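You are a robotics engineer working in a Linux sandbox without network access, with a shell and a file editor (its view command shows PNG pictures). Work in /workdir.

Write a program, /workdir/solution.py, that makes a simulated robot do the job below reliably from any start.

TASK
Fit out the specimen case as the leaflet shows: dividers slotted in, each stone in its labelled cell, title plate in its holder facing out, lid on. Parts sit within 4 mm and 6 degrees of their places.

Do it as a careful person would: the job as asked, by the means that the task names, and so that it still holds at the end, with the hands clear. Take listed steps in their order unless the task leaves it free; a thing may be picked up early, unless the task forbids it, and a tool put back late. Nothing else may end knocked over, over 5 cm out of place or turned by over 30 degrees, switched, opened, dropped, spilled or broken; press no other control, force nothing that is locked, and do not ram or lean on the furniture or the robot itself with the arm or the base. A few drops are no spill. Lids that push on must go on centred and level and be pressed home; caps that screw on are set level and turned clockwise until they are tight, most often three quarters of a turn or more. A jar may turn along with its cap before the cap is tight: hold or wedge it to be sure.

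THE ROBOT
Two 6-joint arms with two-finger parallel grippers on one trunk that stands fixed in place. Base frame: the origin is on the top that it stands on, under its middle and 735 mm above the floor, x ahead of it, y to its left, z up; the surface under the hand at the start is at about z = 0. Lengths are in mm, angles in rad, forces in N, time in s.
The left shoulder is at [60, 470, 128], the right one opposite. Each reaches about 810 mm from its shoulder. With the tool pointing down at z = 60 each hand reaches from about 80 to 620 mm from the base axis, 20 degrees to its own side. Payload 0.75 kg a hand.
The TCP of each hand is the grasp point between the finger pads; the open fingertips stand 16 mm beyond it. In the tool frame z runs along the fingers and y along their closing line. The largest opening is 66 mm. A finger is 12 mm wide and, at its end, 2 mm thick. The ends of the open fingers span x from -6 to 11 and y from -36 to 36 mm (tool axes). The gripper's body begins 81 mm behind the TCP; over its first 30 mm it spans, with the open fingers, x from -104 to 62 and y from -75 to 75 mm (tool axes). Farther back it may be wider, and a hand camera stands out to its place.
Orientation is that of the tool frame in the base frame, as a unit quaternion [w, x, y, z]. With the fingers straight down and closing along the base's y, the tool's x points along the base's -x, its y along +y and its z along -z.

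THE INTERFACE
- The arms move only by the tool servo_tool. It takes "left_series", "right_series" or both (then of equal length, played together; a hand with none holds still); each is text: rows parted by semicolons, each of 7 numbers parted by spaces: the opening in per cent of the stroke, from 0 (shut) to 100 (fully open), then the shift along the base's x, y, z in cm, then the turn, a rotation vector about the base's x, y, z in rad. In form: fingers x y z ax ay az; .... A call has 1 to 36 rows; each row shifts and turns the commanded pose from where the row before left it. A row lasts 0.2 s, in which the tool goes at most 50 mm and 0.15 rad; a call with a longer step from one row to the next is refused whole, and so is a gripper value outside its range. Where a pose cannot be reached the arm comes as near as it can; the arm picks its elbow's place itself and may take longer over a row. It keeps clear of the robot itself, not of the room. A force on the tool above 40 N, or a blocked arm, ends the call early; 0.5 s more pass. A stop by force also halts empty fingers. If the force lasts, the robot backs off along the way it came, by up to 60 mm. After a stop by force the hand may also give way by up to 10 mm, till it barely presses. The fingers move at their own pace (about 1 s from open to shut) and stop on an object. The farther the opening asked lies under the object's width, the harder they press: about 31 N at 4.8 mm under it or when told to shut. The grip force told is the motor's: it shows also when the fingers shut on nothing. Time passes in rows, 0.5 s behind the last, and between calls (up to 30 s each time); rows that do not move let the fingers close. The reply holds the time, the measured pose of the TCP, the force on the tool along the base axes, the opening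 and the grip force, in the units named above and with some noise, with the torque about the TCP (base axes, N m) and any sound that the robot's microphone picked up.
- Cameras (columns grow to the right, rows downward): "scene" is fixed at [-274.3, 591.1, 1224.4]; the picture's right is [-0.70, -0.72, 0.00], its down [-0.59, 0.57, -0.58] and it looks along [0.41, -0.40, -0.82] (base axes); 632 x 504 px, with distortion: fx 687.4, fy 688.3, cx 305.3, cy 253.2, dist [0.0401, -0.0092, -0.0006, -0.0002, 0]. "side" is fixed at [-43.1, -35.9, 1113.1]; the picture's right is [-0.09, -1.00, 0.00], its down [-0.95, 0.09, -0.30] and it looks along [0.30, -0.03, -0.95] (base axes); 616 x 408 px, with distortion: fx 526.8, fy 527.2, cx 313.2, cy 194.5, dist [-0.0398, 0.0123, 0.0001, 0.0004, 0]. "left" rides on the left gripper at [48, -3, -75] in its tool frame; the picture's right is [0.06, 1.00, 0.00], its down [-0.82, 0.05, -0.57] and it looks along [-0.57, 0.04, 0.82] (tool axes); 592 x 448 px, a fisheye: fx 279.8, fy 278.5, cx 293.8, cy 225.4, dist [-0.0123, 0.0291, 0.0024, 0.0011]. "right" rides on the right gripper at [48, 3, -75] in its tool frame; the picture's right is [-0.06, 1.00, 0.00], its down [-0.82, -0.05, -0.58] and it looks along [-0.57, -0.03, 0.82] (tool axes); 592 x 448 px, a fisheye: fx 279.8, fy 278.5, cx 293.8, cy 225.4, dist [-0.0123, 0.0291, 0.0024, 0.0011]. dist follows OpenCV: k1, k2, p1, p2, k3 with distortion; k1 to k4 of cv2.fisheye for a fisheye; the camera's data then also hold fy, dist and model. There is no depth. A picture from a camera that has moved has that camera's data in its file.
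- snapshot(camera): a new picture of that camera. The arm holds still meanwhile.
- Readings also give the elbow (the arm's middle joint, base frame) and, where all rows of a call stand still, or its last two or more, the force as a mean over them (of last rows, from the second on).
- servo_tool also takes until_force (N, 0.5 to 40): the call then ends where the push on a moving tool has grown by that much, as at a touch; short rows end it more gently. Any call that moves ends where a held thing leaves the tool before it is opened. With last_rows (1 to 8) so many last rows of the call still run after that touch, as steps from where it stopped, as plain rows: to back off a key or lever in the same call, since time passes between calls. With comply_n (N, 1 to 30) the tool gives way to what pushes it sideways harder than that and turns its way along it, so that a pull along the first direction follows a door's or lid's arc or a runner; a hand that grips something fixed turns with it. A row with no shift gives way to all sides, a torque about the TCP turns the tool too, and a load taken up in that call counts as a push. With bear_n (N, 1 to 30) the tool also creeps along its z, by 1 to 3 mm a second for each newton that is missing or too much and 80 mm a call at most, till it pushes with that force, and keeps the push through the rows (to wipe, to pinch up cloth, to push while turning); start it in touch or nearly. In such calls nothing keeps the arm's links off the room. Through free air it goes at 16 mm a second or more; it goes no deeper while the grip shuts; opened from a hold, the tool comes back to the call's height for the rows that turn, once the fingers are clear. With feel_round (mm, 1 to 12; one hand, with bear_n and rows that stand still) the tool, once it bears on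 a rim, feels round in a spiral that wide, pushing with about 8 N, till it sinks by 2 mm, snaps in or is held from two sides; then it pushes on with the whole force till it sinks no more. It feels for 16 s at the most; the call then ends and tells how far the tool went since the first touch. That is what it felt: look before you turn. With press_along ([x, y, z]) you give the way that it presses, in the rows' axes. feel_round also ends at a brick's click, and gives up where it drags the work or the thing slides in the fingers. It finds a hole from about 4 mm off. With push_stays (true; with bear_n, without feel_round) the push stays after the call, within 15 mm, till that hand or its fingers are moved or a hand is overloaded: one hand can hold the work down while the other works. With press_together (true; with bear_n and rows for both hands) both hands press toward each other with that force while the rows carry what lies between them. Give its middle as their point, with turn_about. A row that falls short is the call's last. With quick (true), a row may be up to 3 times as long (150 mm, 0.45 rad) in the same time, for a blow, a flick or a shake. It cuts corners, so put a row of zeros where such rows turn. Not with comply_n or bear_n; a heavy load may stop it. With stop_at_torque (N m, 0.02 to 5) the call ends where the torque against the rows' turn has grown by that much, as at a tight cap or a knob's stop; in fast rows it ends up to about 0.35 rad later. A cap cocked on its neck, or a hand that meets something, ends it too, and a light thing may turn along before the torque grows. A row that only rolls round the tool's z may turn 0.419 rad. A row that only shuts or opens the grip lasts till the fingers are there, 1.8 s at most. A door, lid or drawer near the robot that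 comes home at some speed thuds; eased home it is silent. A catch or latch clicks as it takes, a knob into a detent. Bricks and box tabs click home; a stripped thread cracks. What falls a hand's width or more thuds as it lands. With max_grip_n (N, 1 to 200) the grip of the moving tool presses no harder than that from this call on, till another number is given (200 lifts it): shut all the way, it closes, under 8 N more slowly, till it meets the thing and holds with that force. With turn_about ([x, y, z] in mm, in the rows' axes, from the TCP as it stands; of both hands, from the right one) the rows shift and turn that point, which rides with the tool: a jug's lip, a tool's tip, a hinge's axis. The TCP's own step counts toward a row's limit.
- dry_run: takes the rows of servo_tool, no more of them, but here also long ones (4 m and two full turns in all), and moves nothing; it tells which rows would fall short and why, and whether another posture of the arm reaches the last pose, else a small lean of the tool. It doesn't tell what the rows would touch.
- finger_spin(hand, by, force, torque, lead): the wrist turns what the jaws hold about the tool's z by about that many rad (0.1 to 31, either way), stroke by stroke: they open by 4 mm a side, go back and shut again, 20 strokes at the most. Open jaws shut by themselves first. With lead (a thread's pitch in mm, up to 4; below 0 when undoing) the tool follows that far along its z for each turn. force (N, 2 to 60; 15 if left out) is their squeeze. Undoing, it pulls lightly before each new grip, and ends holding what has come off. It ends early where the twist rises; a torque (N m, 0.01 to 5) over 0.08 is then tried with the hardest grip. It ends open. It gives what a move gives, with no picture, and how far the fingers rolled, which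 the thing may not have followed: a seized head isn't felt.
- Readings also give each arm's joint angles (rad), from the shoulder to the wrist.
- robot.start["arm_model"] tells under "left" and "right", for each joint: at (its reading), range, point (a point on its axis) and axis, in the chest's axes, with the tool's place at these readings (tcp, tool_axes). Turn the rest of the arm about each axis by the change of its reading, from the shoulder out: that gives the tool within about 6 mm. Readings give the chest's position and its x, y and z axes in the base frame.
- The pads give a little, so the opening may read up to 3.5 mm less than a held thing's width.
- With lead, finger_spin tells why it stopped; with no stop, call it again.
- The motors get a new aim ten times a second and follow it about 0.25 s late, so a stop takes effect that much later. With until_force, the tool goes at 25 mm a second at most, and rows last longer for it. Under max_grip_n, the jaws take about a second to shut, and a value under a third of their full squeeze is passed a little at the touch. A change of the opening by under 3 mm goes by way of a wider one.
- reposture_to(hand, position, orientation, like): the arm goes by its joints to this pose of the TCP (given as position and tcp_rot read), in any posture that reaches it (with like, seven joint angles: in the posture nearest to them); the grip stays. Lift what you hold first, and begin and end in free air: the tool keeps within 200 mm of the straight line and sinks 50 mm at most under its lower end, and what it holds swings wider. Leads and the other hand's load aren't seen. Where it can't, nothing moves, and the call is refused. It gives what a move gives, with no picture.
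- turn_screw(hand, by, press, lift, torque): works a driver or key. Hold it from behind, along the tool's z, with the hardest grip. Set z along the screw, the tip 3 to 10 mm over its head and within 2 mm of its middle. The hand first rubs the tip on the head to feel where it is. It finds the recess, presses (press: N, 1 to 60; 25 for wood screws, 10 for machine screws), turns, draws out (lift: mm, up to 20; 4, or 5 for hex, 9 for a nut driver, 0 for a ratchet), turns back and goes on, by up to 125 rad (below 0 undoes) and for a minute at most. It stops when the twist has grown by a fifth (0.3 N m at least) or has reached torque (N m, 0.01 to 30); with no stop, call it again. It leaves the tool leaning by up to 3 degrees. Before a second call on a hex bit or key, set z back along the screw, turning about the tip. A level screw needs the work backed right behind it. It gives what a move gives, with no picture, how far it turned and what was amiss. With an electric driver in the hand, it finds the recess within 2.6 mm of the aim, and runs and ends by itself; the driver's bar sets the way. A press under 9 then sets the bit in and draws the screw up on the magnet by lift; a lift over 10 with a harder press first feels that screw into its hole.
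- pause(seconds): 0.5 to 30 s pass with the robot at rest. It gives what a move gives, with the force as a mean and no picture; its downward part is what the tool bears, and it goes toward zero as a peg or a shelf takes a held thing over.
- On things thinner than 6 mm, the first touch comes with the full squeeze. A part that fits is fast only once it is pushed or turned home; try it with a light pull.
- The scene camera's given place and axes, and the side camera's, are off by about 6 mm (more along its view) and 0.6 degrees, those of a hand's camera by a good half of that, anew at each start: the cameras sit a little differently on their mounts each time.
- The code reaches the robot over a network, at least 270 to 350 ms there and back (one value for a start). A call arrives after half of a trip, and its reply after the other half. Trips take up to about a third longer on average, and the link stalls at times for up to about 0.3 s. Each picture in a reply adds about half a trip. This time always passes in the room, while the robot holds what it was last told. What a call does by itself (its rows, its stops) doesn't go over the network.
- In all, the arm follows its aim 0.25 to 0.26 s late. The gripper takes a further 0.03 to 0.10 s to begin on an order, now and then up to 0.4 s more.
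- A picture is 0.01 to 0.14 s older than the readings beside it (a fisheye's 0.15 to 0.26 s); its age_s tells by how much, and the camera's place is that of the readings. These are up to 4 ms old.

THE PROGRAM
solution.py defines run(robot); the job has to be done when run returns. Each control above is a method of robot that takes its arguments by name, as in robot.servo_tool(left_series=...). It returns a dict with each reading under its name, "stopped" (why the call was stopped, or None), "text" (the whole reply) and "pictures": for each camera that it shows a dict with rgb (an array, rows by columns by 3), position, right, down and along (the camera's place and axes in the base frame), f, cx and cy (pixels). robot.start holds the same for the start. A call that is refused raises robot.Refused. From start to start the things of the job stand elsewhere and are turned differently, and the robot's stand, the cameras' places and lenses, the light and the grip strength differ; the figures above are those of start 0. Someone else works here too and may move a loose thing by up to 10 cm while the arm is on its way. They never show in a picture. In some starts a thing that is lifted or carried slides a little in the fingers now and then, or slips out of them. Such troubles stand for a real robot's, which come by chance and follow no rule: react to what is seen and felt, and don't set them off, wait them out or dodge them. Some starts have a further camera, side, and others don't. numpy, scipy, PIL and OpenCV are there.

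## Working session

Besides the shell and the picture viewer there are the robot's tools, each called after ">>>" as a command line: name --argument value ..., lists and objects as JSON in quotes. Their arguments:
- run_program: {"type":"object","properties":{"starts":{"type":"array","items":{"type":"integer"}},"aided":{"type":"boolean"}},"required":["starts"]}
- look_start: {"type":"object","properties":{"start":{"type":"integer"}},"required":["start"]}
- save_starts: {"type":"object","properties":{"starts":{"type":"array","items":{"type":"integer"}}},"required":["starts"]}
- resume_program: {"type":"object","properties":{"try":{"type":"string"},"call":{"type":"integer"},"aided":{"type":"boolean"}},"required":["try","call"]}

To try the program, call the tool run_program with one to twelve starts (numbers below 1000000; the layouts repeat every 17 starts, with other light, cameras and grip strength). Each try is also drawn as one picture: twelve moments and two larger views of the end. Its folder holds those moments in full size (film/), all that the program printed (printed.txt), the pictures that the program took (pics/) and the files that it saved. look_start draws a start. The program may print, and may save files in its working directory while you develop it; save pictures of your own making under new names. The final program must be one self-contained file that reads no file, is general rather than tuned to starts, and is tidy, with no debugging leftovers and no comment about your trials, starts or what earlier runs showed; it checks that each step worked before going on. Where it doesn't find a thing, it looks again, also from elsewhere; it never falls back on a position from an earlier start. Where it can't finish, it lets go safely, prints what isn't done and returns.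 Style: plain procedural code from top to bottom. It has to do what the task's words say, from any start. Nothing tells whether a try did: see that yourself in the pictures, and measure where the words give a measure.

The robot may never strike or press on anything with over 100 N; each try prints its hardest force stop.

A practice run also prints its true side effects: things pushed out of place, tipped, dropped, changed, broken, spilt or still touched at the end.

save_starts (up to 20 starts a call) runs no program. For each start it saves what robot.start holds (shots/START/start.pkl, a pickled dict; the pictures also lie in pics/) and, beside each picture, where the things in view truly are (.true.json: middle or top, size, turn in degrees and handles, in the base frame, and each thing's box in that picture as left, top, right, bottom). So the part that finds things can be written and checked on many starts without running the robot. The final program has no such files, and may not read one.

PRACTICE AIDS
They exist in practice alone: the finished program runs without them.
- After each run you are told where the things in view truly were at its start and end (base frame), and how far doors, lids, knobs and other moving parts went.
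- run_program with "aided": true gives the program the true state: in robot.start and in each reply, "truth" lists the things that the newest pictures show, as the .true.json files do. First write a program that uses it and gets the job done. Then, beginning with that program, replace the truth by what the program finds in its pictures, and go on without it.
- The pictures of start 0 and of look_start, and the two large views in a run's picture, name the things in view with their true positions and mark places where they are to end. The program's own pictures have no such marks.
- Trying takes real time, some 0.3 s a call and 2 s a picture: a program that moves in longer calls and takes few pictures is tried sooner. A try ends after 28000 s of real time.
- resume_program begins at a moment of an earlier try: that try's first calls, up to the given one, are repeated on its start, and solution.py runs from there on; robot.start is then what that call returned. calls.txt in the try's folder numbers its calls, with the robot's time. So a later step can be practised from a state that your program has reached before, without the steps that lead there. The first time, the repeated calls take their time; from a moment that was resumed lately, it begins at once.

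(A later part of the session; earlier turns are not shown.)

```bash
cd /workdir; cat parts/90_steps.py
```

```text
# --------------------------------------------------------------------------
# Taking hold, passing on and letting go
# --------------------------------------------------------------------------

def go(hand, goal, step=14, within=None):
    """Slide the TCP to a pose; with within, correct it until it is that near."""
    if slide(hand, goal, step):
        raise Trouble(f'the {hand} hand met something on its way')
    if within:
        settle(hand, goal, within)


def carry(hand, pose, step=14, within=None):
    """Slide the thing in a hand to a pose."""
    go(hand, pose @ inverse(arms[hand]['in_hand']), step, within)


def guide(hand, poses):
    """Lead the thing in a hand through some poses, one a row."""
    if follow(hand, joints_for(hand, np.array(poses) @ inverse(arms[hand]['in_hand']))):
        raise Trouble(f'the {hand} hand met something on its way')


def hover(hand, tool):
    travel(hand, joints_for(hand, hover_pose(hand, tool)))


def take_hold(hand, name):
    """Close the fingers on a thing, which they draw to their middle."""
    arm = arms[hand]
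    in_hand = inverse(tool_pose(hand)) @ things[name]['pose']
    width, opening = grip_widths(name, inverse(in_hand)), arm['opening']
    set_opening(hand, 0)
    print('   grip', hand, name, round(width, 1), arm['width'])
    if not (1 if name in STRIPS else width / 2) < arm['width'] < 1.35 * width + 4:
        doubted.add(name)
        failed_grasps.append(tool_pose(hand))
        set_opening(hand, opening)
        raise Trouble(f'the fingers did not close on the {name}')
    if name in STRIPS:
        along, across = in_hand[:3, 0] * (1, 0, 1), in_hand[:3, 1]
        if arm['width'] < 8:
            across = across * (0, 1, 0)
        axes = np.array([along, np.cross(np.cross(along, across), along), np.cross(along, across)])
        in_hand[:3, :3] = axes.T / length(axes)
    in_hand[1, 3] = 0
    arm.update(held=name, in_hand=in_hand, grip=arm['width'])


def let_go(hand, gap_width):
    arms[hand]['held'] = None
    set_opening(hand, arms[hand]['grip'] + gap_width)


def front_view(pose):
    """Photograph the side of the title plate that is to face out, when the plate has this pose."""
    points = apply(pose, grid((-35, 0, 35), [-2], (-8, 15)))
    eye = apply(pose, (0, -95, 105))
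    return look(nearest_hand(eye), points, eye, ['title plate'])


def title_ink(shot):
    face = things['title plate']['pose'] @ shift(y=-1.5) @ turn('x', np.pi / 2)
    image = np.log(plan_view(shot, face, (58, 18), 0.5)[0].sum(axis=2) + 20)
    return cv2.morphologyEx(cv2.GaussianBlur(image, (0, 0), 1), cv2.MORPH_BLACKHAT, np.ones((17, 17)))


def title_turn(shot):
    """The turn that the title plate's frame needs to have the title upright on its -y side."""
    ink = title_ink(shot)
    print('   title', np.median(ink[11:26].max(axis=0)).round(2))
    if np.median(ink[11:26].max(axis=0)) < 0.09:
        return HALF_TURN
    title = session.setdefault('title', ink[13:29, 4:-4])
    upright, overturned = (cv2.matchTemplate(view, title, cv2.TM_CCOEFF_NORMED).max()
                           for view in (ink, np.flip(ink).copy()))
    print('   title match', round(upright, 2), round(overturned, 2))
    return OVERTURN if overturned > upright + 0.1 else np.eye(4)


def face_plate():
    """Look at the title plate's nearer side, to learn which of its sides bears the title."""
    plate = things['title plate']
    if plate['pose'][:3, 1] @ plate['pose'][:3, 3] < 0:
        plate['pose'] = plate['pose'] @ HALF_TURN
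    shot = front_view(plate['pose'])
    confirm('title plate', shot)
    plate['pose'] = plate['pose'] @ title_turn(shot)


def pick_up(name):
    """Pick a thing up after a close look. Tells the hand, and whether it is to pass the thing on."""
    if name == 'title plate' and 'title' not in session:
        face_plate()
    hand, hold, opening, passing = choose_grasp(name, HANDS)
    for _ in range(3):
        arms[hand]['opening'] = opening
        hover(hand, things[name]['pose'] @ hold)
        before = things[name]['pose']
        confirm(name, photograph(hand))
        if length(gap(before, things[name]['pose'])[:3]) < 10:
            break
    if name in STONES:
        _, hold, arms[hand]['opening'], passing = choose_grasp(name, [hand])
    goal = things[name]['pose'] @ hold
    if length(gap(tool_pose(hand), goal)[3:]) > 0.1:
        hover(hand, goal)
    if name in STRIPS and grip_widths(name, hold) > 20:
        goal = shift(z=-1.5) @ goal
    go(hand, goal, within=1.6)
    print('   at grasp', (gap(goal, tool_pose(hand)) * [1, 1, 1, 57, 57, 57]).round(1))
    if length(gap(goal, tool_pose(hand))[:3]) > 6:
        failed_grasps.append(goal)
        raise Trouble(f'the {hand} hand does not get down to the {name}')
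    take_hold(hand, name)
    rise(hand)
    return hand, passing


def hand_over(giver):
    """Pass a strip to the other hand in the air."""
    name, taker = arms[giver]['held'], OTHER[giver]
    hold = inverse(arms[giver]['in_hand'])[None]
    way = meeting(name, giver, hold, np.zeros(1)) or meeting(name, giver, hold, np.zeros(1), direct=False)
    if way is None:
        raise Trouble(f'the {name} cannot be passed on')
    _, given, taken, pose = way
    travel(giver, joints_for(giver, pose @ given))
    arms[taker]['opening'] = 24
    travel(taker, joints_for(taker, things[name]['pose'] @ taken @ shift(z=-50)))
    sight_held(giver, [photograph(taker)])
    go(taker, things[name]['pose'] @ taken, within=1.0)
    arms[giver]['held'] = None
    try:
        take_hold(taker, name)
    except Trouble:
        arms[giver]['held'] = name
        doubted.discard(name)
        go(taker, tool_pose(taker) @ shift(z=-50))
        raise
    let_go(giver, 20)
    go(giver, tool_pose(giver) @ shift(z=-50))


def set_aside(hand):
    """Leave a thing where the other hand can fetch it."""
    pose = free_spot(hand, arms[hand]['held'])
    hover(hand, pose @ inverse(arms[hand]['in_hand']))
    carry(hand, pose)
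    let_go(hand, 16)
    rise(hand)


# --------------------------------------------------------------------------
# Putting things into the case
# --------------------------------------------------------------------------

def in_case(pose, up=0.0):
    return things['case']['pose'] @ shift(z=up) @ pose


def offset_from(pose, name):
    """How far a thing is from a pose given in the case's frame, along the case's axes."""
    return gap(pose, inverse(things['case']['pose']) @ things[name]['pose'])


def aligned(shot):
    """The picture, with its camera moved so that the case shows exactly where it is known to be."""
    open_view(shot)
    pose, quality = fit(CASE, things['case']['pose'], [shot], (2, 2, 1.5, 0.3, 0.3, 0.5), ['case'])
    print('   aligned', round(quality, 2), (gap(things['case']['pose'], pose) * [1, 1, 1, 57, 57, 57]).round(1))
    if quality < 0.42:
        doubted.add('case')
        raise Trouble('the case is not where it was')
    return shot | {'correction': things['case']['pose'] @ inverse(pose)}


def set_in_hand(hand, pose):
    things[arms[hand]['held']]['pose'] = pose
    arms[hand]['in_hand'] = inverse(tool_pose(hand)) @ pose


def sight_held(hand, shots, spread=(4, 1.5, 3, 1, 2, 0.7)):
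    """Learn from pictures how a thing sits in the hand."""
    name = arms[hand]['held']
    thing = things[name]
    for wider in (1, 2.5):
        pose, quality = fit(thing['shape'], thing['pose'], shots, np.multiply(spread, wider), [name])
        print('   held by', hand, 'seen by', [shot['hand'] for shot in shots], round(quality, 2), (gap(np.eye(4), inverse(thing['pose']) @ pose) * [1, 1, 1, 57, 57, 57]).round(1))
        if quality > 0.4:
            return set_in_hand(hand, pose)
    raise Trouble(f'the {name} is not seen well in the hand')


def jiggle(hand, pose, swing):
    """Lower the thing in a hand to a pose, in small circles so that it finds its way in."""
    way = gap(pose, things[arms[hand]['held']]['pose'])[:3]
    left = np.linspace(1, 0, 3 + 6 * max(2, round(length(way) / 8)))[1:]
    angles = np.arange(len(left)) * np.pi / 3
    sway = np.c_[np.sin(angles), -np.cos(angles)] @ pose[:3, :2].T * swing
    sway[-2:] = 0
    guide(hand, [shift(*offset) @ pose for offset in np.outer(left, way) + sway])


def side_view(hand, name, pose):
    """Let a hand photograph the face of a strip at this pose, from the side that suits the hand."""
    half = half_size(name)
    points = apply(pose, grid(np.linspace(-1, 1, 7) * half[0], [0], [half[2]]))
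    eyes = [pose[:3, 3] + side * pose[:3, 1] * (90 + half[0] / 2) + (0, 0, 90 + half[0] / 2) for side in (-1, 1)]
    if name == 'title plate':
        return look(hand, points, eyes[0], [name])
    return look(hand, points, min(eyes, key=lambda eye: length(eye - SHOULDER[hand][:3, 3])), [name])


def end_heights(name, pose):
    """How far the two ends of a strip are above those of a pose in the case."""
    ends = np.outer((-1, 1), half_size(name) * (1, 0, 0))
    return apply(inverse(things['case']['pose']) @ things[name]['pose'], ends)[:, 2] - apply(pose, ends)[:, 2]


def insert_divider(hand, name, release, shot):
    observer = OTHER[hand]
    side = aligned(side_view(observer, name, in_case(release, 35)))
    sight_held(hand, [shot, side], (4, 0.6, 3, 0.3, 3, 0.5))
    carry(hand, in_case(release, RIM_HEIGHT + 2), within=1.0)
    print('   at 44', (offset_from(release, name) * [1, 1, 1, 57, 57, 57]).round(1))
    for up, limit, swing in ((20, 30, 1.2), (-2, 3.5, 0.8)):
        jiggle(hand, in_case(release, up), swing)
        print('   at', up, (offset_from(release, name) * [1, 1, 1, 57, 57, 57]).round(1))
        sight_held(hand, [aligned(photograph(observer))], (2, 0, 3, 0, 2.5, 0))
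        print('   ends', end_heights(name, release).round(1))
        if end_heights(name, release).max() > limit:
            raise Trouble(f'the {name} does not go into its slots')
    let_go(hand, 14)
    rise(hand)
    return aligned(photograph(observer))


def insert_stone(hand, name, release, shot):
    carry(hand, in_case(release, 28), within=1.6)
    carry(hand, in_case(release), step=8)
    print('   at', (offset_from(release, name) * [1, 1, 1, 57, 57, 57]).round(1), release[2, 3] - seat(name)[2, 3])
    let_go(hand, 8)
    rise(hand)
    return aligned(photograph(hand))


# The way of the title plate's left lower corner into the holder: down along the case's wall,
# sideways against the holder's post, and level. Each row: x, y, z, and the plate's tip.
PLATE_WAY = np.array([(-4, -2.5, 14, 0.12), (0.8, -2.5, 10, 0.12), (0.8, -2.5, 2.5, 0.12),
                      (0.8, 2.3, 2.5, 0.12), (0.8, 2.3, 2.5, 0), (0.8, 0.8, -0.5, 0)])


def plate_poses(release, rows):
    corner = PLATE_FOOT + (0, 35, 0)
    return [in_case(shift(*corner + row[:3]) @ turn('x', -row[3]) @ shift(*-corner) @ release) for row in rows]


def insert_plate(hand, name, release, shot):
    observer = OTHER[hand]
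    side = aligned(side_view(observer, name, in_case(release, 10)))
    sight_held(hand, [shot, side], (2, 0.4, 2, 0.5, 3, 0.5))
    if not np.allclose(flip := title_turn(side), np.eye(4)):
        set_in_hand(hand, things[name]['pose'] @ flip)
        raise Trouble(f'the {name} is the wrong way round in the hand')
    carry(hand, plate_poses(release, [PLATE_WAY[0] + (-4, 0, 22, 0)])[0])
    carry(hand, plate_poses(release, PLATE_WAY)[0], within=1.0)
    confirm('case', photograph(hand))
    legs = [np.linspace(start, end, 6)[1:] for start, end in zip(PLATE_WAY, PLATE_WAY[1:])]
    guide(hand, plate_poses(release, np.vstack(legs)))
    print('   at end', (offset_from(release, name) * [1, 1, 1, 57, 57, 57]).round(1))
    sight_held(hand, [aligned(photograph(hand)), aligned(photograph(observer))], (1.5, 0.7, 2, 1.5, 6, 0.7))
    print('   ends', end_heights(name, release).round(1), (offset_from(release, name) * [1, 1, 1, 57, 57, 57]).round(1))
    if end_heights(name, release).max() > 3.5:
        go(hand, shift(z=12) @ tool_pose(hand), step=4)
        raise Trouble(f'the {name} does not go into its holder')
    let_go(hand, 5)
    go(hand, shift(z=20) @ tool_pose(hand) @ shift(z=-10))
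    rise(hand)
    return aligned(front_view(in_case(seat(name))))


def insert_lid(hand, name, release, shot):
    sight_held(hand, [shot], (1.5, 1.5, 1.5, 1.5, 1.5, 1.5))
    carry(hand, in_case(release, 11), within=0.9)
    print('   at 11', (offset_from(release, name) * [1, 1, 1, 57, 57, 57]).round(1))
    jiggle(hand, in_case(release, -3), 0.8)
    print('   at -3', (offset_from(release, name) * [1, 1, 1, 57, 57, 57]).round(1))
    let_go(hand, 20)
    go(hand, shift(z=50) @ tool_pose(hand))
    return aligned(photograph(hand))


def check_seat(name, shot):
    """See whether a thing that was let go sits in its place."""
    thing = things[name]
    if name in STONES:
        thing['seat'] = seat(name)
    else:
        place = min((seat(name), seat(name) @ HALF_TURN), key=lambda pose: length(offset_from(pose, name)[3:]))
        thing['pose'], quality = fit(thing['shape'], in_case(place), [shot], (1, 1, 3, 1, 1.5, 0.5), [name])
        print('   seat', round(quality, 2), (offset_from(place, name) * [1, 1, 1, 57, 57, 57]).round(1))
        if name == 'title plate':
            title_turn(shot)
        thing['seat'] = place
    thing['pose'] = in_case(thing['seat'])


def deliver(hand, name):
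    """Bring the thing in a hand to its place. Tells whether that hand could reach it."""
    hold = inverse(arms[hand]['in_hand'])
    costs = release_costs(hand, name, hold[None])[0]
    if not np.isfinite(costs).any():
        return False
    release = releases(name)[0][costs.argmin()]
    hover(hand, in_case(release) @ hold)
    shot = photograph(hand)
    confirm('case', shot)
    insert = (insert_stone if name in STONES else insert_divider if name in DIVIDERS
              else insert_lid if name == 'lid' else insert_plate)
    check_seat(name, insert(hand, name, release, shot))
    return True


def advance(name):
    """Do the next thing that it takes to get a thing into its place."""
    for missing in ('case', name):
        if not is_known(missing):
            find_again(missing)
    hand, passing = next(((hand, False) for hand in HANDS if arms[hand]['held'] == name), None) or pick_up(name)
    if passing or not deliver(hand, name):
        hand_over(hand) if name in STRIPS else set_aside(hand)


def put_in_place(name):
    for _ in range(8):
        try:
            for hand in HANDS:
                rise(hand)
            advance(name)
        except Trouble as trouble:
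            print(f'{name}: {trouble}')
        if 'seat' in things.get(name, {}):
            return True
    return False
```

```bash
cd /workdir; cat parts/95_run.py; cat dev/x3.py; cat dev/devlog.py; cat dev/build.py; cat dev/ed.py
```

```text
# --------------------------------------------------------------------------
# The job
# --------------------------------------------------------------------------

JOBS = (*DIVIDERS, *STONES, 'title plate', 'lid')


def begin(robot):
    session['robot'] = robot
    for hand in HANDS:
        arms[hand] = {'errors': np.zeros(18), 'held': None, 'opening': FULL_OPENING}
    take_readings(robot.start)
    for arm in arms.values():
        arm['aimed'] = arm['joints']


def run(robot):
    begin(robot)
    explore(); mark('explored')
    for name in JOBS:
        ok = put_in_place(name); mark(name)
        if not ok:
            print('NOT DONE', name)
            if not free_hands() == list(HANDS): break
    for hand in HANDS: rest(hand)
# ---- development wrapper ----
import pickle as _pk, copy as _cp, time as _tm, traceback as _tb
np.set_printoptions(suppress=True, linewidth=200, precision=2)
LOG = dict(calls=[], shots=[], marks=[], notes=[])
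import builtins as _bi, io as _io
def print(*a, **k):
    o = _io.StringIO(); _bi.print(*a, file=o, **k); t = o.getvalue()
    with open('diag.txt', 'a') as f: f.write(('%4d' % _n()) + t if t.startswith(' ') else '%4d ' % _n() + t)
    if not t.startswith((' ', '==')): _bi.print('[%d] ' % _n() + t, end='')
class _Proxy:
    def __init__(s, r): s._r = r; s.start = r.start; s.Refused = r.Refused
    def __getattr__(s, n):
        f = getattr(s._r, n)
        def call(**k):
            r = f(**k)
            LOG['calls'].append((n, k, {a: b for a, b in r.items() if a != 'pictures'}))
            if r.get('stopped'): print('   [%d] stopped: %s' % (_n(), r['stopped']))
            t = r.get('text', '')
            for line in t.splitlines():
                if any(w in line.lower() for w in ('reach', 'sound', 'heard', 'thud', 'click')): print('   [%d] %s' % (_n(), line[:200]))
            return r
        return call
_BASE = [0]
def _n(): return _BASE[0] + len(LOG['calls'])
def _state(): return _cp.deepcopy(dict(arms=arms, doubted=doubted, rests=rests, failed=failed_grasps, things={k: {a: b for a, b in v.items() if a != 'shots'} for k, v in things.items()}, session={k: v for k, v in session.items() if k not in ('robot', 'shots')}))
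def mark(name): LOG['marks'].append((name, _n(), _state())); print('== [%d] %s  (cpu %.0f)' % (_n(), name, _tm.process_time())); _dump()
def _dump(): _pk.dump(LOG, open('log.pkl', 'wb'))
_photo = photograph
def photograph(hand):
    s = _photo(hand); s['call'] = _n()
    LOG['shots'].append(({k: v for k, v in s.items() if k != 'rgb'}, _state()))
    return s
_run = run
def run(robot):
    LOG['start'] = {a: b for a, b in robot.start.items() if a != 'pictures'}
    try: _run(_Proxy(robot))
    except Exception: print(_tb.format_exc())
    finally: mark('end')
"""build.py [extra files...] -> ../solution.py from parts (+ dev extras); also lib.py for offline use"""
import sys,glob
src=''.join(open(f).read() for f in sorted(glob.glob('/workdir/parts/*.py')))
open('/workdir/dev/lib.py','w').write(src)
if sys.argv[1:]!=['lib']:
    open('/workdir/solution.py','w').write(src.rstrip()+'\n'+''.join('\n\n'+open(f).read() for f in sys.argv[1:]))
def sub(f,a,b,c=1):
    p='/workdir/parts/'+f;s=open(p).read();assert a in s,(f,a);open(p,'w').write(s.replace(a,b,c))
def between(f,a,b,new):
    p='/workdir/parts/'+f;s=open(p).read();i=s.index(a);j=s.index(b,i) if b else len(s);open(p,'w').write(s[:i]+new+s[j:])
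```

```bash
cd /workdir; cat parts/80_locate.py
```

```text
# --------------------------------------------------------------------------
# Knowing where everything is
# --------------------------------------------------------------------------

LONG_DIVIDERS = ('first long divider', 'second long divider')
SHORT_DIVIDERS = ('first short divider', 'second short divider', 'third short divider')
DIVIDERS = LONG_DIVIDERS + SHORT_DIVIDERS
STRIPS = (*DIVIDERS, 'title plate')
FURNITURE = ('leaflet', 'shelf')
SHAPES = {'case': CASE, 'mat': MAT, 'leaflet': LEAFLET, 'shelf': SHELF, 'lid': LID,
          **dict.fromkeys(LONG_DIVIDERS, LONG_DIVIDER), **dict.fromkeys(SHORT_DIVIDERS, SHORT_DIVIDER),
          'title plate': PLATE}
HALF_TURN = turn('z', np.pi)


def note(name, pose):
    """Enter where a part is; what sits in the case goes along with it."""
    things.setdefault(name, {'shape': SHAPES[name]})['pose'] = pose
    doubted.discard(name)
    for thing in things.values():
        if name == 'case' and 'seat' in thing:
            thing['pose'] = pose @ thing['seat']


def shape_of(name):
    return SHAPES.get(name) or things[name]['shape']


def half_size(name):
    return shape_of(name)['boxes'][0, 3:]


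def foot_depth(name):
    """How far a thing reaches down from its frame."""
    return (shape_of(name)['boxes'][:, 5] - shape_of(name)['boxes'][:, 2]).max()


def roll_of(pose):
    """How far a strip has rolled about its length from standing upright."""
    return np.arctan2(pose[2, 1], pose[2, 2])


def note_rest(name):
    """Enter the blocks between which a strip stands."""
    half_length, _, half_height = half_size(name)
    spans = [(-26, 26)] if name == 'title plate' else [
        (side * (half_length - 35), side * (half_length - 15)) for side in (-1, 1)]
    rests.append((things[name]['pose'] @ shift(z=-half_height),
                  np.array([box(span, (-14, 14), (0, 9.8)) for span in spans])))


def search_level(name, shots, middle=TABLE_MIDDLE, size=TABLE_SIZE):
    """The best pose for a part that stands level on the mat or on the table, and its quality."""
    shape = SHAPES[name]
    avoid = [other for other, thing in things.items() if other not in (name, *doubted)
             and (other != 'mat' or name == 'leaflet') and 'seat' not in thing]
    skip = [other for other in things if other not in avoid]
    spread = (3, 12, 0.5, 0.1, 1, 1) if name == 'leaflet' else (3, 2, 0.3, 0.1, 0.1, 1)
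    best = np.eye(4), 0.0
    for level in [0] if name in ('mat', 'leaflet') else [MAT_TOP, 0]:
        poses = search(shape, shift(z=level + foot_depth(name)), shots, middle, size, avoid)
        if name in ('case', 'leaflet'):
            poses += [pose @ HALF_TURN for pose in poses]
        best = max(best, *(fit(shape, pose, best_views(shots, shape, pose, 4), spread, skip)
                           for pose in poses), key=lambda found: found[1])
        print('   find', name, round(best[1], 2), best[0][:3, 3].round(), round(np.degrees(heading(best[0]))))
        if best[1] > 0.68:
            break
    return best


def likelihood(name, pose, shots):
    """How well (0 to 1) a part could lie like this, and show in the pictures."""
    part = SHAPES[name]['boxes'][0]
    points = apply(pose, part[:3] + part[3:] * grid((-1, -0.5, 0, 0.5, 1), (-1, 1), (-1, 1)))
    if covered(points, filter(is_known, FURNITURE), 15).mean() > 0.3:
        return 0.0
    above = (points[:, 2] - support_height(points)).min()
    shown = np.mean([in_view(shot, points) for shot in shots])
    return (np.interp(above, (-6, -2, 3, 45, 55), (0, 1, 1, 0.85, 0)) * min(0.4 + shown, 1)
            * (0.9 if pose[2, 2] < -0.7 else 1))


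def search_fallen(name, shots, middle=TABLE_MIDDLE, size=TABLE_SIZE):
    """The best pose for a part that may lie any way up or across other things, and its quality."""
    shape, avoid = SHAPES[name], list(filter(is_known, FURNITURE))
    shots = [without(shot, filter(is_known, things)) for shot in shots]
    poses = [pose for level in (12, 24, 38, 52, 64) for roll in (0, np.pi / 2)[:1 + (name in STRIPS)]
             for pose in search(shape, shift(z=level) @ turn('x', roll), shots, middle, size, avoid)[:4]]
    spread = np.array([6, 5, 5, 15 if name in STRIPS else 5, 5, 5])
    for scale, keep, rolls in ((1, 10, (0, -0.7, 0.7)), (0.7, 5, (0, np.pi)), (0.3, 1, ())):
        found = []
        for pose in poses:
            views = best_views(shots, shape, pose, 4)
            pose, quality = fit(shape, pose, views, spread * scale, things)
            found.append((pose, quality * likelihood(name, pose, views)))
        found = sorted(found, key=lambda fitted: -fitted[1])[:keep]
        poses = [pose @ turn('x', roll * (name in STRIPS)) for pose, _ in found for roll in rolls]
    pose, quality = found[0]; print('   fallen', name, round(quality, 2), pose[:3, 3].round(), np.degrees([heading(pose), roll_of(pose), pose[2, 0]]).round())
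    return found[0]


def find_part(name, shots, *region):
    pose, quality = search_level(name, shots, *region)
    found = quality > 0.56
    if name in things and name in (*STRIPS, 'lid'):
        fallen, fallen_quality = search_fallen(name, shots, *region)
        if fallen_quality > max(0.42, found * quality):
            pose, found = fallen, True
        # In a short fall, the ends do not change places.
        if pose[:3, 0] @ things[name]['pose'][:3, 0] < 0:
            pose = pose @ HALF_TURN
    if found:
        note(name, pose)


def find(name, shots, *region):
    if name not in STONES:
        return find_part(name, shots, *region)
    find_stones([name], shots, *region)
    for shot in shots:
        if name in doubted and (outline := outline_in_case(name, shot)):
            note_stone(name, outline)


def is_known(name):
    return name in things and name not in doubted


def find_again(name):
    """Look round the place where a thing was last seen, then over the whole table."""
    if name in things:
        middle, shots = np.r_[things[name]['pose'][:2, 3], 25], []
        for aside in ((0, 60, 0), (0, -60, 0), (-70, 0, 0), (60, 0, 0)):
            with contextlib.suppress(Trouble):
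                spot = middle + aside
                shots.append(look(nearest_hand(middle), spot, spot + (-40, 0, 270), things))
        if shots:
            find(name, shots, middle[:2], (480, 480))
    for height in (300, 350):
        if not is_known(name):
            find(name, [shot for hand in free_hands() for shot in survey(hand, height)])
    if not is_known(name):
        raise Trouble(f'the {name} is nowhere to be seen')


def refit(name, pose, shots, spread, slides=(0,)):
    """Fit a part where it is thought to be, unless it shows clearly better farther off."""
    near = fit(SHAPES[name], pose, shots, spread, [name])
    far = max((fit(SHAPES[name], pose @ shift(along), shots, np.multiply(spread, 2.5), [name])
               for along in slides), key=lambda found: found[1])
    return far if far[1] > near[1] + 0.04 else near


def confirm(name, shot):
    """Make a thing's place exact from a close picture, in which it has to show where expected."""
    pose = things[name]['pose']
    if name in STONES and support_height(pose[None, :3, 3])[0] == CARD_HEIGHT:
        if outline := outline_in_case(name, shot):
            return note_stone(name, outline)
    elif name in STONES:
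        outline = stone_outline(shot, pose[:3, 3])
        print('   confirm', name, outline and round(mismatch(name, outline), 1))
        if outline and mismatch(name, outline) < 7:
            return note_stone(name, outline)
    else:
        spread = np.r_[2 * length(pose[:2, :3].T), 0.7 * np.abs(pose[2, :3])]
        if name == 'case':
            pose = shift(*pose[:2, 3], CARD_HEIGHT) @ turn('z', heading(pose))
            spread = 2, 2, 1, 0.2, 0.2, 0.7
        pose, quality = fit(SHAPES[name], pose, [shot], spread, [name])
        print('   confirm', name, round(quality, 2), (gap(things[name]['pose'], pose) * [1, 1, 1, 57, 57, 57]).round(1))
        if quality > 0.45:
            return note(name, pose)
    doubted.add(name)
    raise Trouble(f'the {name} is not where it was')


def explore():
    """Look over the table, learn the arms' errors and find the things of the job."""
    # Until it has been seen, the space beyond the hands counts as taken.
    things['unseen'] = {'pose': np.eye(4), 'shape': make_shape(
        [box((495, 700), (-260, 260), (0, 310)), box((600, 850), (-260, -900), (0, 150))], screens=[])}
    shots, card_shots, card = calibrate()
    learn_white(card_shots, card)
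    unseen = things.pop('unseen')
    note('case', card @ shift(-RING_OFFSET))
    find_part('mat', shots)
    if not is_known('mat'):
        raise Trouble('the mat was not found')
    find_part('leaflet', shots, things['mat']['pose'][:2, 3] + (270, 0), (304, 800))
    note('shelf', things['mat']['pose'] @ turn('z', np.pi * (things['mat']['pose'][0, 0] < 0)))
    for name in ('lid', *STRIPS):
        find_part(name, shots)
    for name in filter(is_known, STRIPS):
        note_rest(name)
    if not is_known('leaflet'):
        things['unseen'] = unseen
    find_stones(list(STONES), shots + card_shots)
```

```bash
cd /workdir; cat parts/10_geometry.py parts/20_arms.py parts/30_room.py
```

```text
import contextlib
import itertools

import cv2
import numpy as np
from scipy.optimize import least_squares, linear_sum_assignment
from scipy.spatial.transform import Rotation

cv2.setNumThreads(1)


class Trouble(Exception):
    """A step did not work out."""


# --------------------------------------------------------------------------
# Poses: 4x4 matrices in mm, single or stacked
# --------------------------------------------------------------------------

def shift(x=0.0, y=0.0, z=0.0):
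    pose = np.eye(4)
    pose[:3, 3] = x, y, z
    return pose


def turn(axis, angle):
    angle = np.asarray(angle, float)
    pose = np.tile(np.eye(4), angle.shape + (1, 1))
    i, j = {'x': (1, 2), 'y': (2, 0), 'z': (0, 1)}[axis]
    pose[..., i, i] = pose[..., j, j] = np.cos(angle)
    pose[..., j, i] = np.sin(angle)
    pose[..., i, j] = -np.sin(angle)
    return pose


def to_pose(vector):
    """The pose of a position followed by a rotation vector."""
    pose = shift(*vector[:3])
    pose[:3, :3] = cv2.Rodrigues(np.array(vector[3:], float))[0]
    return pose


def gap(start, end):
    """The shift and the turn, along the base axes, that lead from one pose to another."""
    rotation = Rotation.from_matrix(end[:3, :3] @ start[:3, :3].T)
    return np.r_[end[:3, 3] - start[:3, 3], rotation.as_rotvec()]


def inverse(pose):
    return np.linalg.inv(pose)


def apply(pose, points):
    return np.asarray(points) @ pose[:3, :3].T + pose[:3, 3]


def length(vectors):
    return np.linalg.norm(vectors, axis=-1)


def heading(pose):
    return np.arctan2(pose[1, 0], pose[0, 0])


def box(x, y, z):
    """Middle and half size of the box with these three ranges."""
    low, high = np.sort([x, y, z], axis=1).T
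    return np.r_[(low + high) / 2, (high - low) / 2]


def grid(*axes):
    return np.array(list(itertools.product(*axes)), float)


CORNERS = grid((-1, 1), (-1, 1), (-1, 1))


# --------------------------------------------------------------------------
# The arms
# --------------------------------------------------------------------------

HANDS = ('left', 'right')
OTHER = {'left': 'right', 'right': 'left'}
SIDE = {'left': 1, 'right': -1}
SHOULDER = {hand: shift(60, 470 * SIDE[hand], 128) for hand in HANDS}
UPPER_ARM, UPPER_LEAN = np.hypot(60, 300), np.arctan2(60, 300)
FOREARM, WRIST_TO_TCP, FULL_OPENING = 300.0, 199.7, 66.0
JOINT_LOW = np.array([-2.9, -1.6, 0.48, -1.9, 0.35, -2.92])
JOINT_HIGH = np.array([2.9, 1.15, 2.9, 1.9, 2.08, 2.92])
POINTING_DOWN = np.diag([-1.0, 1, -1, 1])
CAMERA_MOUNT = {'left': to_pose([48, -3, -74.8, -0.4905, -0.4614, 1.4593]),
                'right': to_pose([48, 3, -74.0, -0.4694, -0.4977, 1.5742])}
# Usual size of an arm's errors: six joint zeros, its stand, its camera's mount.
ERROR_SIZE = np.repeat([0.02, 0.05, 3, 0.005, 4, 0.005], 3)

arms = {}       # for each hand: joints, opening, errors, held thing
things = {}     # for each thing that has been found: pose, shape
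doubted = set()  # the things that are no longer where they were seen
rests = []      # pose and boxes of the blocks between which the strips stand at first
failed_grasps = []  # the poses of the TCP at which a grasp has failed
session = {}    # the robot


def free_hands():
    return [hand for hand in HANDS if not arms[hand]['held']]


def nearest_hand(point):
    return min(free_hands(), key=lambda hand: length(SHOULDER[hand][:3, 3] - point))


def links(hand, joints):
    """Poses of the elbow and of the TCP for these joint angles."""
    q = np.moveaxis(np.asarray(joints), -1, 0)
    elbow = (SHOULDER[hand] @ turn('z', q[0]) @ turn('y', q[1]) @ shift(60, 0, 300)
             @ turn('y', q[2] - np.pi / 2))
    tool = (elbow @ shift(FOREARM) @ turn('x', q[3]) @ turn('y', q[4]) @ turn('x', q[5])
            @ turn('y', np.pi / 2) @ shift(z=WRIST_TO_TCP))
    return elbow, tool


def solve_joints(hand, tool):
    """Joint angles for a pose of the TCP; the arm is stretched out where it is too far."""
    wrist = tool[..., :3, 3] - tool[..., :3, 2] * WRIST_TO_TCP - SHOULDER[hand][:3, 3]
    x, y, z = np.moveaxis(wrist, -1, 0)
    cosine = (length(wrist) ** 2 - UPPER_ARM ** 2 - FOREARM ** 2) / (2 * UPPER_ARM * FOREARM)
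    bend = np.arccos(np.clip(cosine, -1, 1))
    swing = np.arctan2(y, x)
    lean = (np.arctan2(np.hypot(x, y), z) - UPPER_LEAN
            - np.arctan2(FOREARM * np.sin(bend), UPPER_ARM + FOREARM * np.cos(bend)))
    elbow = bend + UPPER_LEAN
    rest = turn('y', np.pi / 2 - lean - elbow) @ turn('z', -swing) @ tool @ turn('y', -np.pi / 2)
    return np.stack([swing, lean, elbow, np.arctan2(rest[..., 1, 0], -rest[..., 2, 0]),
                     np.arccos(np.clip(rest[..., 0, 0], -1, 1)),
                     np.arctan2(rest[..., 0, 1], rest[..., 0, 2])], axis=-1)


def tool_pose(hand, joints=None, errors=None):
    """Where the TCP truly is when the joints read like this (as now, if not given)."""
    joints = arms[hand]['joints'] if joints is None else joints
    errors = arms[hand]['errors'] if errors is None else errors
    return to_pose(errors[6:12]) @ links(hand, joints + errors[:6])[1]


def joints_for(hand, tool):
    """The joint readings at which the TCP truly has this pose."""
    errors = arms[hand]['errors']
    return solve_joints(hand, inverse(to_pose(errors[6:12])) @ tool) - errors[:6]


def joint_margin(joints):
    return np.minimum(joints - JOINT_LOW, JOINT_HIGH - joints).min(axis=-1)


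def motor_aim(hand, joints, push):
    """The pose to command so that the soft joints come to these angles.

    Each joint sags under the arm's weight and trails by its friction; push (-1 to 1)
    is the share of that friction which the motor is to take up, and which way.
    """
    elbow, tool = links(hand, joints + np.r_[np.zeros((1, 6)), np.eye(6) * 1e-4])
    energy = (0.52 * elbow[:, 2, 3] + 0.6 * (elbow @ [150, 0, 0, 1])[:, 2]
              + 0.9 * (tool @ [-15, 0, -105, 1])[:, 2])
    torque = (energy[0] - energy[1:]) * 98.1
    sag = torque * [0, 2.85, 2.4, 12, 12, 0]
    friction = np.array([4.8, 3.5 + 1.15 * abs(torque[1]), 8, 2.6, 1.5, 5.8])
    return links(hand, joints + (friction * push - sag) / 1000)[1]


def take_readings(reply):
    for hand in HANDS:
        w, x, y, z = reply[hand + '_tcp_rot']
        tool = to_pose(np.r_[reply[hand + '_position'],
                             Rotation.from_quat([x, y, z, w]).as_rotvec()])
        arms[hand].update(joints=solve_joints(hand, tool), width=reply[hand + '_gripper_width'])
        if arms[hand]['held']:
            things[arms[hand]['held']]['pose'] = tool_pose(hand) @ arms[hand]['in_hand']


def check_grips():
    """Notice a thing that has slipped out: the fingers have then closed further."""
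    for arm in arms.values():
        if arm['held'] and arm['width'] < 0.4 * arm['grip']:
            name, arm['held'] = arm['held'], None
            doubted.add(name)
            raise Trouble(f'the {name} has slipped out of the fingers')


def servo(hand, steps):
    """Send rows of shifts and turns (mm, rad). Tells why the arm was stopped, if it was."""
    percent = np.clip(100 * arms[hand]['opening'] / FULL_OPENING, 0, 100)
    rows = []
    for step in steps:
        parts = 1 + int(max(length(step[:3]) / 49, length(step[3:]) / 0.148))
        values = percent, *step[:3] / 10 / parts, *step[3:] / parts
        rows += [' '.join(f'{value:.5f}' for value in values)] * parts
    for first in range(0, len(rows), 36):
        series = {hand + '_series': '; '.join(rows[first:first + 36])}
        try:
            reply = session['robot'].servo_tool(**series)
        except session['robot'].Refused as refusal:
            raise Trouble(f'a move of the {hand} arm was refused') from refusal
        take_readings(reply)
        if reply['stopped'] or len(steps) > 4:
            arms[hand]['aimed'] = arms[hand]['joints']
        check_grips()
        if reply['stopped']:
            return reply['stopped']
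    return None


def follow(hand, path, boost=1.0):
    """Run through a list of joint angles, one a row, and ease off the motors at its end."""
    arm = arms[hand]
    aims = [motor_aim(hand, arm['aimed'], 0)]
    for before, joints in zip([arm['joints'], *path], path):
        aims.append(motor_aim(hand, joints, boost * np.clip((joints - before) / 0.002, -1, 1)))
    aims += [aims[-1], aims[-1], motor_aim(hand, path[-1], 0)]
    stopped = servo(hand, [gap(a, b) for a, b in zip(aims, aims[1:])])
    # A small miss is partly chance, so only half of it is put down to the aim.
    miss = gap(tool_pose(hand), tool_pose(hand, path[-1]))
    by_chance = not stopped and length(miss[:3]) < 3.5
    arm['aimed'] = (arm['joints'] + path[-1]) / 2 if by_chance else arm['joints']
    return stopped


def paced(hand, path, step):
    """Rows along a dense path of joint angles, with a gentle start and end."""
    tools = links(hand, path)[1]
    strides = np.maximum(length(np.diff(tools[:, :3, 3], axis=0)) / step,
                         length(np.diff(tools[:, :3, :3], axis=0).reshape(-1, 9)) / 0.16)
    covered = np.r_[0, np.cumsum(strides + 1e-9)]
    speeds = np.minimum(1, 0.45 * np.arange(1, np.ceil(covered[-1] / 2) + 2))
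    marks = np.cumsum(np.r_[speeds, speeds[::-1]])
    marks *= covered[-1] / marks[-1]
    return np.stack([np.interp(marks, covered, angles) for angles in path.T], axis=1)


def straight_path(hand, start, end):
    way = gap(start, end)
    tools = []
    for share in np.linspace(0, 1, 3 + int(length(way[:3]) / 8 + length(way[3:]) / 0.05)):
        tools.append(to_pose(way * share) @ shift(*-start[:3, 3]) @ start)
        tools[-1][:3, 3] += start[:3, 3]
    return joints_for(hand, np.array(tools))


def slide(hand, goal, step=20):
    """Move the TCP in a straight line. Tells why the arm was stopped, if it was."""
    path = straight_path(hand, tool_pose(hand), goal)
    if joint_margin(path).min() < -0.1:
        raise Trouble(f'the {hand} arm cannot reach that far')
    return follow(hand, paced(hand, path, step))


def settle(hand, goal, within=0.7, lever=60):
    """Correct what the joints' friction has left, until the TCP is that near its goal."""
    for _ in range(3):
        miss = gap(tool_pose(hand), goal)
        if max(length(miss[:3]), length(miss[3:]) * lever) < within:
            return
        if length(miss[:3]) > 8 or length(miss[3:]) > 0.05:
            slide(hand, goal)
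        else:
            follow(hand, [joints_for(hand, goal)], boost=0.7)


def set_opening(hand, opening):
    arms[hand]['opening'] = min(opening, FULL_OPENING)
    servo(hand, np.zeros((4, 6)))


# --------------------------------------------------------------------------
# Keeping clear of things
# --------------------------------------------------------------------------

MAT_TOP = 9.0
LOOSE_TOP, HOVER = 50.0, 74.0    # no way leads lower than the one; hands wait at the other
BODY_BALLS = np.array(
    [(0, y, -104, 30) for y in (-50, 0, 50)] + [(50, 0, -88, 18), (0, 0, -150, 46)]
    + [(x, y, -120, 34) for x in (-35, -75) for y in (-20, 20)] + [(0, 0, -205, 58)], float)
FIXTURES = np.array([box((-56, 56), (-56, 56), (0, 70)), box((-30, 30), (-30, 30), (0, 1100))])
STANDS = {hand: [(68, 470 * SIDE[hand], 11, x, y, 11) for x, y in ((100, 42), (72, 72), (42, 100))]
          for hand in HANDS}
BASE_RADIUS, BASE_TOP = 108.0, 84.0     # the robot keeps each hand this far off its own arm's base


def finger_points(opening, side):
    """Corners of one finger's outline at several heights, in the tool frame."""
    return np.array([(x, side * (opening / 2 + y), 16 - up)
                     for up in (0, 6, 12, 18, 24, 30, 36, 44, 52, 61, 74)
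                     for x in (-1.5 - 0.42 * up, 4, 9 + 0.2 * up if up < 60 else 31)
                     for y in (0.11 * up, 0.5 + 0.47 * up)])


def hand_balls(opening, load=None):
    """Balls (x, y, z, radius in the tool frame) that cover the hand and what it holds."""
    points = [finger_points(opening, side) for side in (-1, 1)]
    points = np.vstack(points + ([] if load is None else [load]))
    carriages = [(0, side * (opening / 2 + 14), -68, 28) for side in (-1, 1)]
    return np.vstack([np.c_[points, np.zeros(len(points))], carriages, BODY_BALLS])


def carried_points(name, in_hand):
    """Points all over a thing's boxes, in the frame of the hand that holds it."""
    return apply(in_hand, np.vstack([
        grid(*[np.linspace(m - h, m + h, 2 + int(h / 12)) for m, h in zip(part[:3], part[3:])])
        for part in things[name]['shape']['boxes']]))


def arm_balls(hand, joints, balls):
    """Middles (pose, ball, xyz) and radii of the balls that cover an arm."""
    errors = arms[hand]['errors']
    elbow, tool = to_pose(errors[6:12]) @ np.array(links(hand, np.atleast_2d(joints) + errors[:6]))
    in_hand = balls[:, :3] @ tool[:, :3, :3].transpose(0, 2, 1) + tool[:, None, :3, 3]
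    along = np.linspace(0, 1, 6)[:, None]
    joint = elbow[:, None, :3, 3]
    forearm = joint + along * FOREARM * elbow[:, None, :3, 0]
    upper = joint + 0.8 * along * (SHOULDER[hand][:3, 3] - joint)
    return np.concatenate([in_hand, forearm, upper], axis=1), np.r_[balls[:, 3], [50] * 12]


def present_balls(hand):
    arm = arms[hand]
    load = carried_points(arm['held'], arm['in_hand']) if arm['held'] else None
    return hand_balls(max(arm['width'], arm['opening']), load)


def distance_from(beyond):
    """The distance from a body, given how far points lie beyond its faces along each axis."""
    return np.sqrt((np.maximum(beyond, 0) ** 2).sum(axis=0)) + np.minimum(beyond.max(axis=0), 0)


def base_gap(hand, joints, balls):
    """For each row of joint angles, how near the hand comes to its own arm's base."""
    tool = links(hand, np.atleast_2d(joints))[1]
    x, y, z = (tool[:, :3, :3] @ balls[:, :3].T + tool[:, :3, 3:]).transpose(1, 0, 2)
    aside = np.sqrt((x - SHOULDER[hand][0, 3]) ** 2 + (y - SHOULDER[hand][1, 3]) ** 2)
    return (distance_from(np.array([aside - BASE_RADIUS, z - BASE_TOP])) - balls[:, 3]).min(axis=1)


def clearance(hand, joints, balls=None, ignore=(), floor=LOOSE_TOP, other_arm=True):
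    """For each row of joint angles, how near the arm comes to anything (60 mm at most)."""
    balls = present_balls(hand) if balls is None else balls
    middles, radii = arm_balls(hand, joints, balls)
    room = np.minimum((middles[..., 2] - radii).min(axis=1) - floor, base_gap(hand, joints, balls))
    room = np.minimum(room, arm_gap(hand, middles, radii) if other_arm else 60).clip(max=60)
    points = np.float32(middles.reshape(-1, 3).T.copy())
    obstacles = [(np.eye(4), FIXTURES), (np.eye(4), STANDS[hand]), *rests]
    obstacles += [(thing['pose'], thing['shape']['boxes']) for name, thing in things.items()
                  if name not in (*ignore, *doubted, arms[hand]['held'])]
    for pose, boxes in obstacles:
        back, boxes = np.float32(inverse(pose)), np.float32(boxes).T.copy()
        local = back[:3, :3] @ points + back[:3, 3:]
        low, high = (boxes[:3] - boxes[3:]).min(axis=1), (boxes[:3] + boxes[3:]).max(axis=1)
        beyond = np.maximum(low[:, None] - local, local - high[:, None]).max(axis=0)
        near = np.flatnonzero(beyond.reshape(len(room), -1) - radii < room[:, None])
        local = local.take(near, axis=1)[:, None]
        away = distance_from(np.abs(local - boxes[:3, :, None]) - boxes[3:, :, None])
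        np.minimum.at(room, near // len(radii), away.min(axis=0) - radii[near % len(radii)])
    return room


def arm_gap(hand, middles, radii):
    """For each pose, the distance of an arm's balls from the other arm as that stands now."""
    other = OTHER[hand]
    theirs, sizes = arm_balls(other, arms[other]['joints'], hand_balls(arms[other]['width']))
    return ball_distance(middles, radii, theirs[0], sizes)


def ball_distance(middles, radii, others, other_radii):
    """For each pose, the least distance of its balls from a set of other balls."""
    keep, keep_other = thinned(radii), thinned(other_radii)
    apart = length(middles[:, keep, None] - others[keep_other])
    return (apart - np.maximum(radii[keep, None], 4) - np.maximum(other_radii[keep_other], 4)
            ).min(axis=(1, 2))


def thinned(radii):
    return (radii > 0) | (np.arange(len(radii)) % 5 == 0)


def rest_joints(hand):
    return joints_for(hand, shift(260, 400 * SIDE[hand], 230) @ POINTING_DOWN)


def free_path(hand, goal):
    """A dense path of joint angles to the goal that keeps off everything known, or None."""
    start = arms[hand]['joints']

    def raised(joints, up, least=0.0):
        tool = tool_pose(hand, joints)
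        for back in np.linspace(least, 0.4, 9):
            inward = (SHOULDER[hand][:2, 3] - tool[:2, 3]) * back
            higher = joints_for(hand, shift(*inward, up) @ tool)
            if joint_margin(higher) > 0:
                return higher
        return joints

    routes = [[]]
    for via in ([], [rest_joints(hand)]):
        for up in (40, 90, 150):
            routes += [[raised(start, up), *via, raised(goal, up)], [*via, raised(goal, up)],
                       [raised(start, up), *via],
                       [raised(start, up - 30, 0.25), *via, raised(goal, up - 30, 0.25)]]
    ends = clearance(hand, [start, goal]) - 2
    for route in routes if ends[1] > 2 else ():
        corners = [start, *route, goal]
        path = np.vstack([np.linspace(a, b, 2 + int(np.abs(b - a) @ [40, 40, 30, 15, 15, 10]))
                          for a, b in zip(corners, corners[1:])])
        places = links(hand, path)[1][:, :3, 3]
        wanted = np.minimum(ends[0] + length(places - places[0]) / 5,
                            ends[1] + length(places - places[-1]) / 5)
        if (clearance(hand, path) > np.minimum(wanted, 22)).all():
            return path
    return None


def travel(hand, goal):
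    """Take the arm through free air to these joint angles; the other arm makes room."""
    other = OTHER[hand]
    path = free_path(hand, goal)
    crowded = path is None or arm_gap(hand, *arm_balls(hand, goal, present_balls(hand)))[0] < 50
    if crowded and not arms[other]['held']:
        aside = free_path(other, rest_joints(other))
        if aside is not None:
            follow(other, paced(other, aside, 40))
            path = free_path(hand, goal)
    if path is None:
        raise Trouble(f'the {hand} arm has no free way')
    if follow(hand, paced(hand, path, 30 if arms[hand]['held'] else 40)):
        raise Trouble(f'the {hand} arm was stopped on its way')


def rest(hand):
    if np.abs(arms[hand]['joints'] - rest_joints(hand)).max() > 0.1:
        travel(hand, rest_joints(hand))


def hover_pose(hand, tool):
    """The tool pose above this one at which the hand and its load clear the case and the base."""
    balls = present_balls(hand)
    tool = shift(z=max(HOVER - (apply(tool, balls[:, :3])[:, 2] - balls[:, 3]).min(), 0)) @ tool
    outward = tool[:2, 3] - SHOULDER[hand][:2, 3]
    missing = max(35 - base_gap(hand, joints_for(hand, tool), balls)[0], 0)
    return shift(*outward / length(outward) * missing) @ tool


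def rise(hand):
    goal = hover_pose(hand, tool_pose(hand))
    if goal[2, 3] > tool_pose(hand)[2, 3] + 5 and slide(hand, goal, step=14):
        raise Trouble(f'the {hand} hand was stopped on its way up')
```

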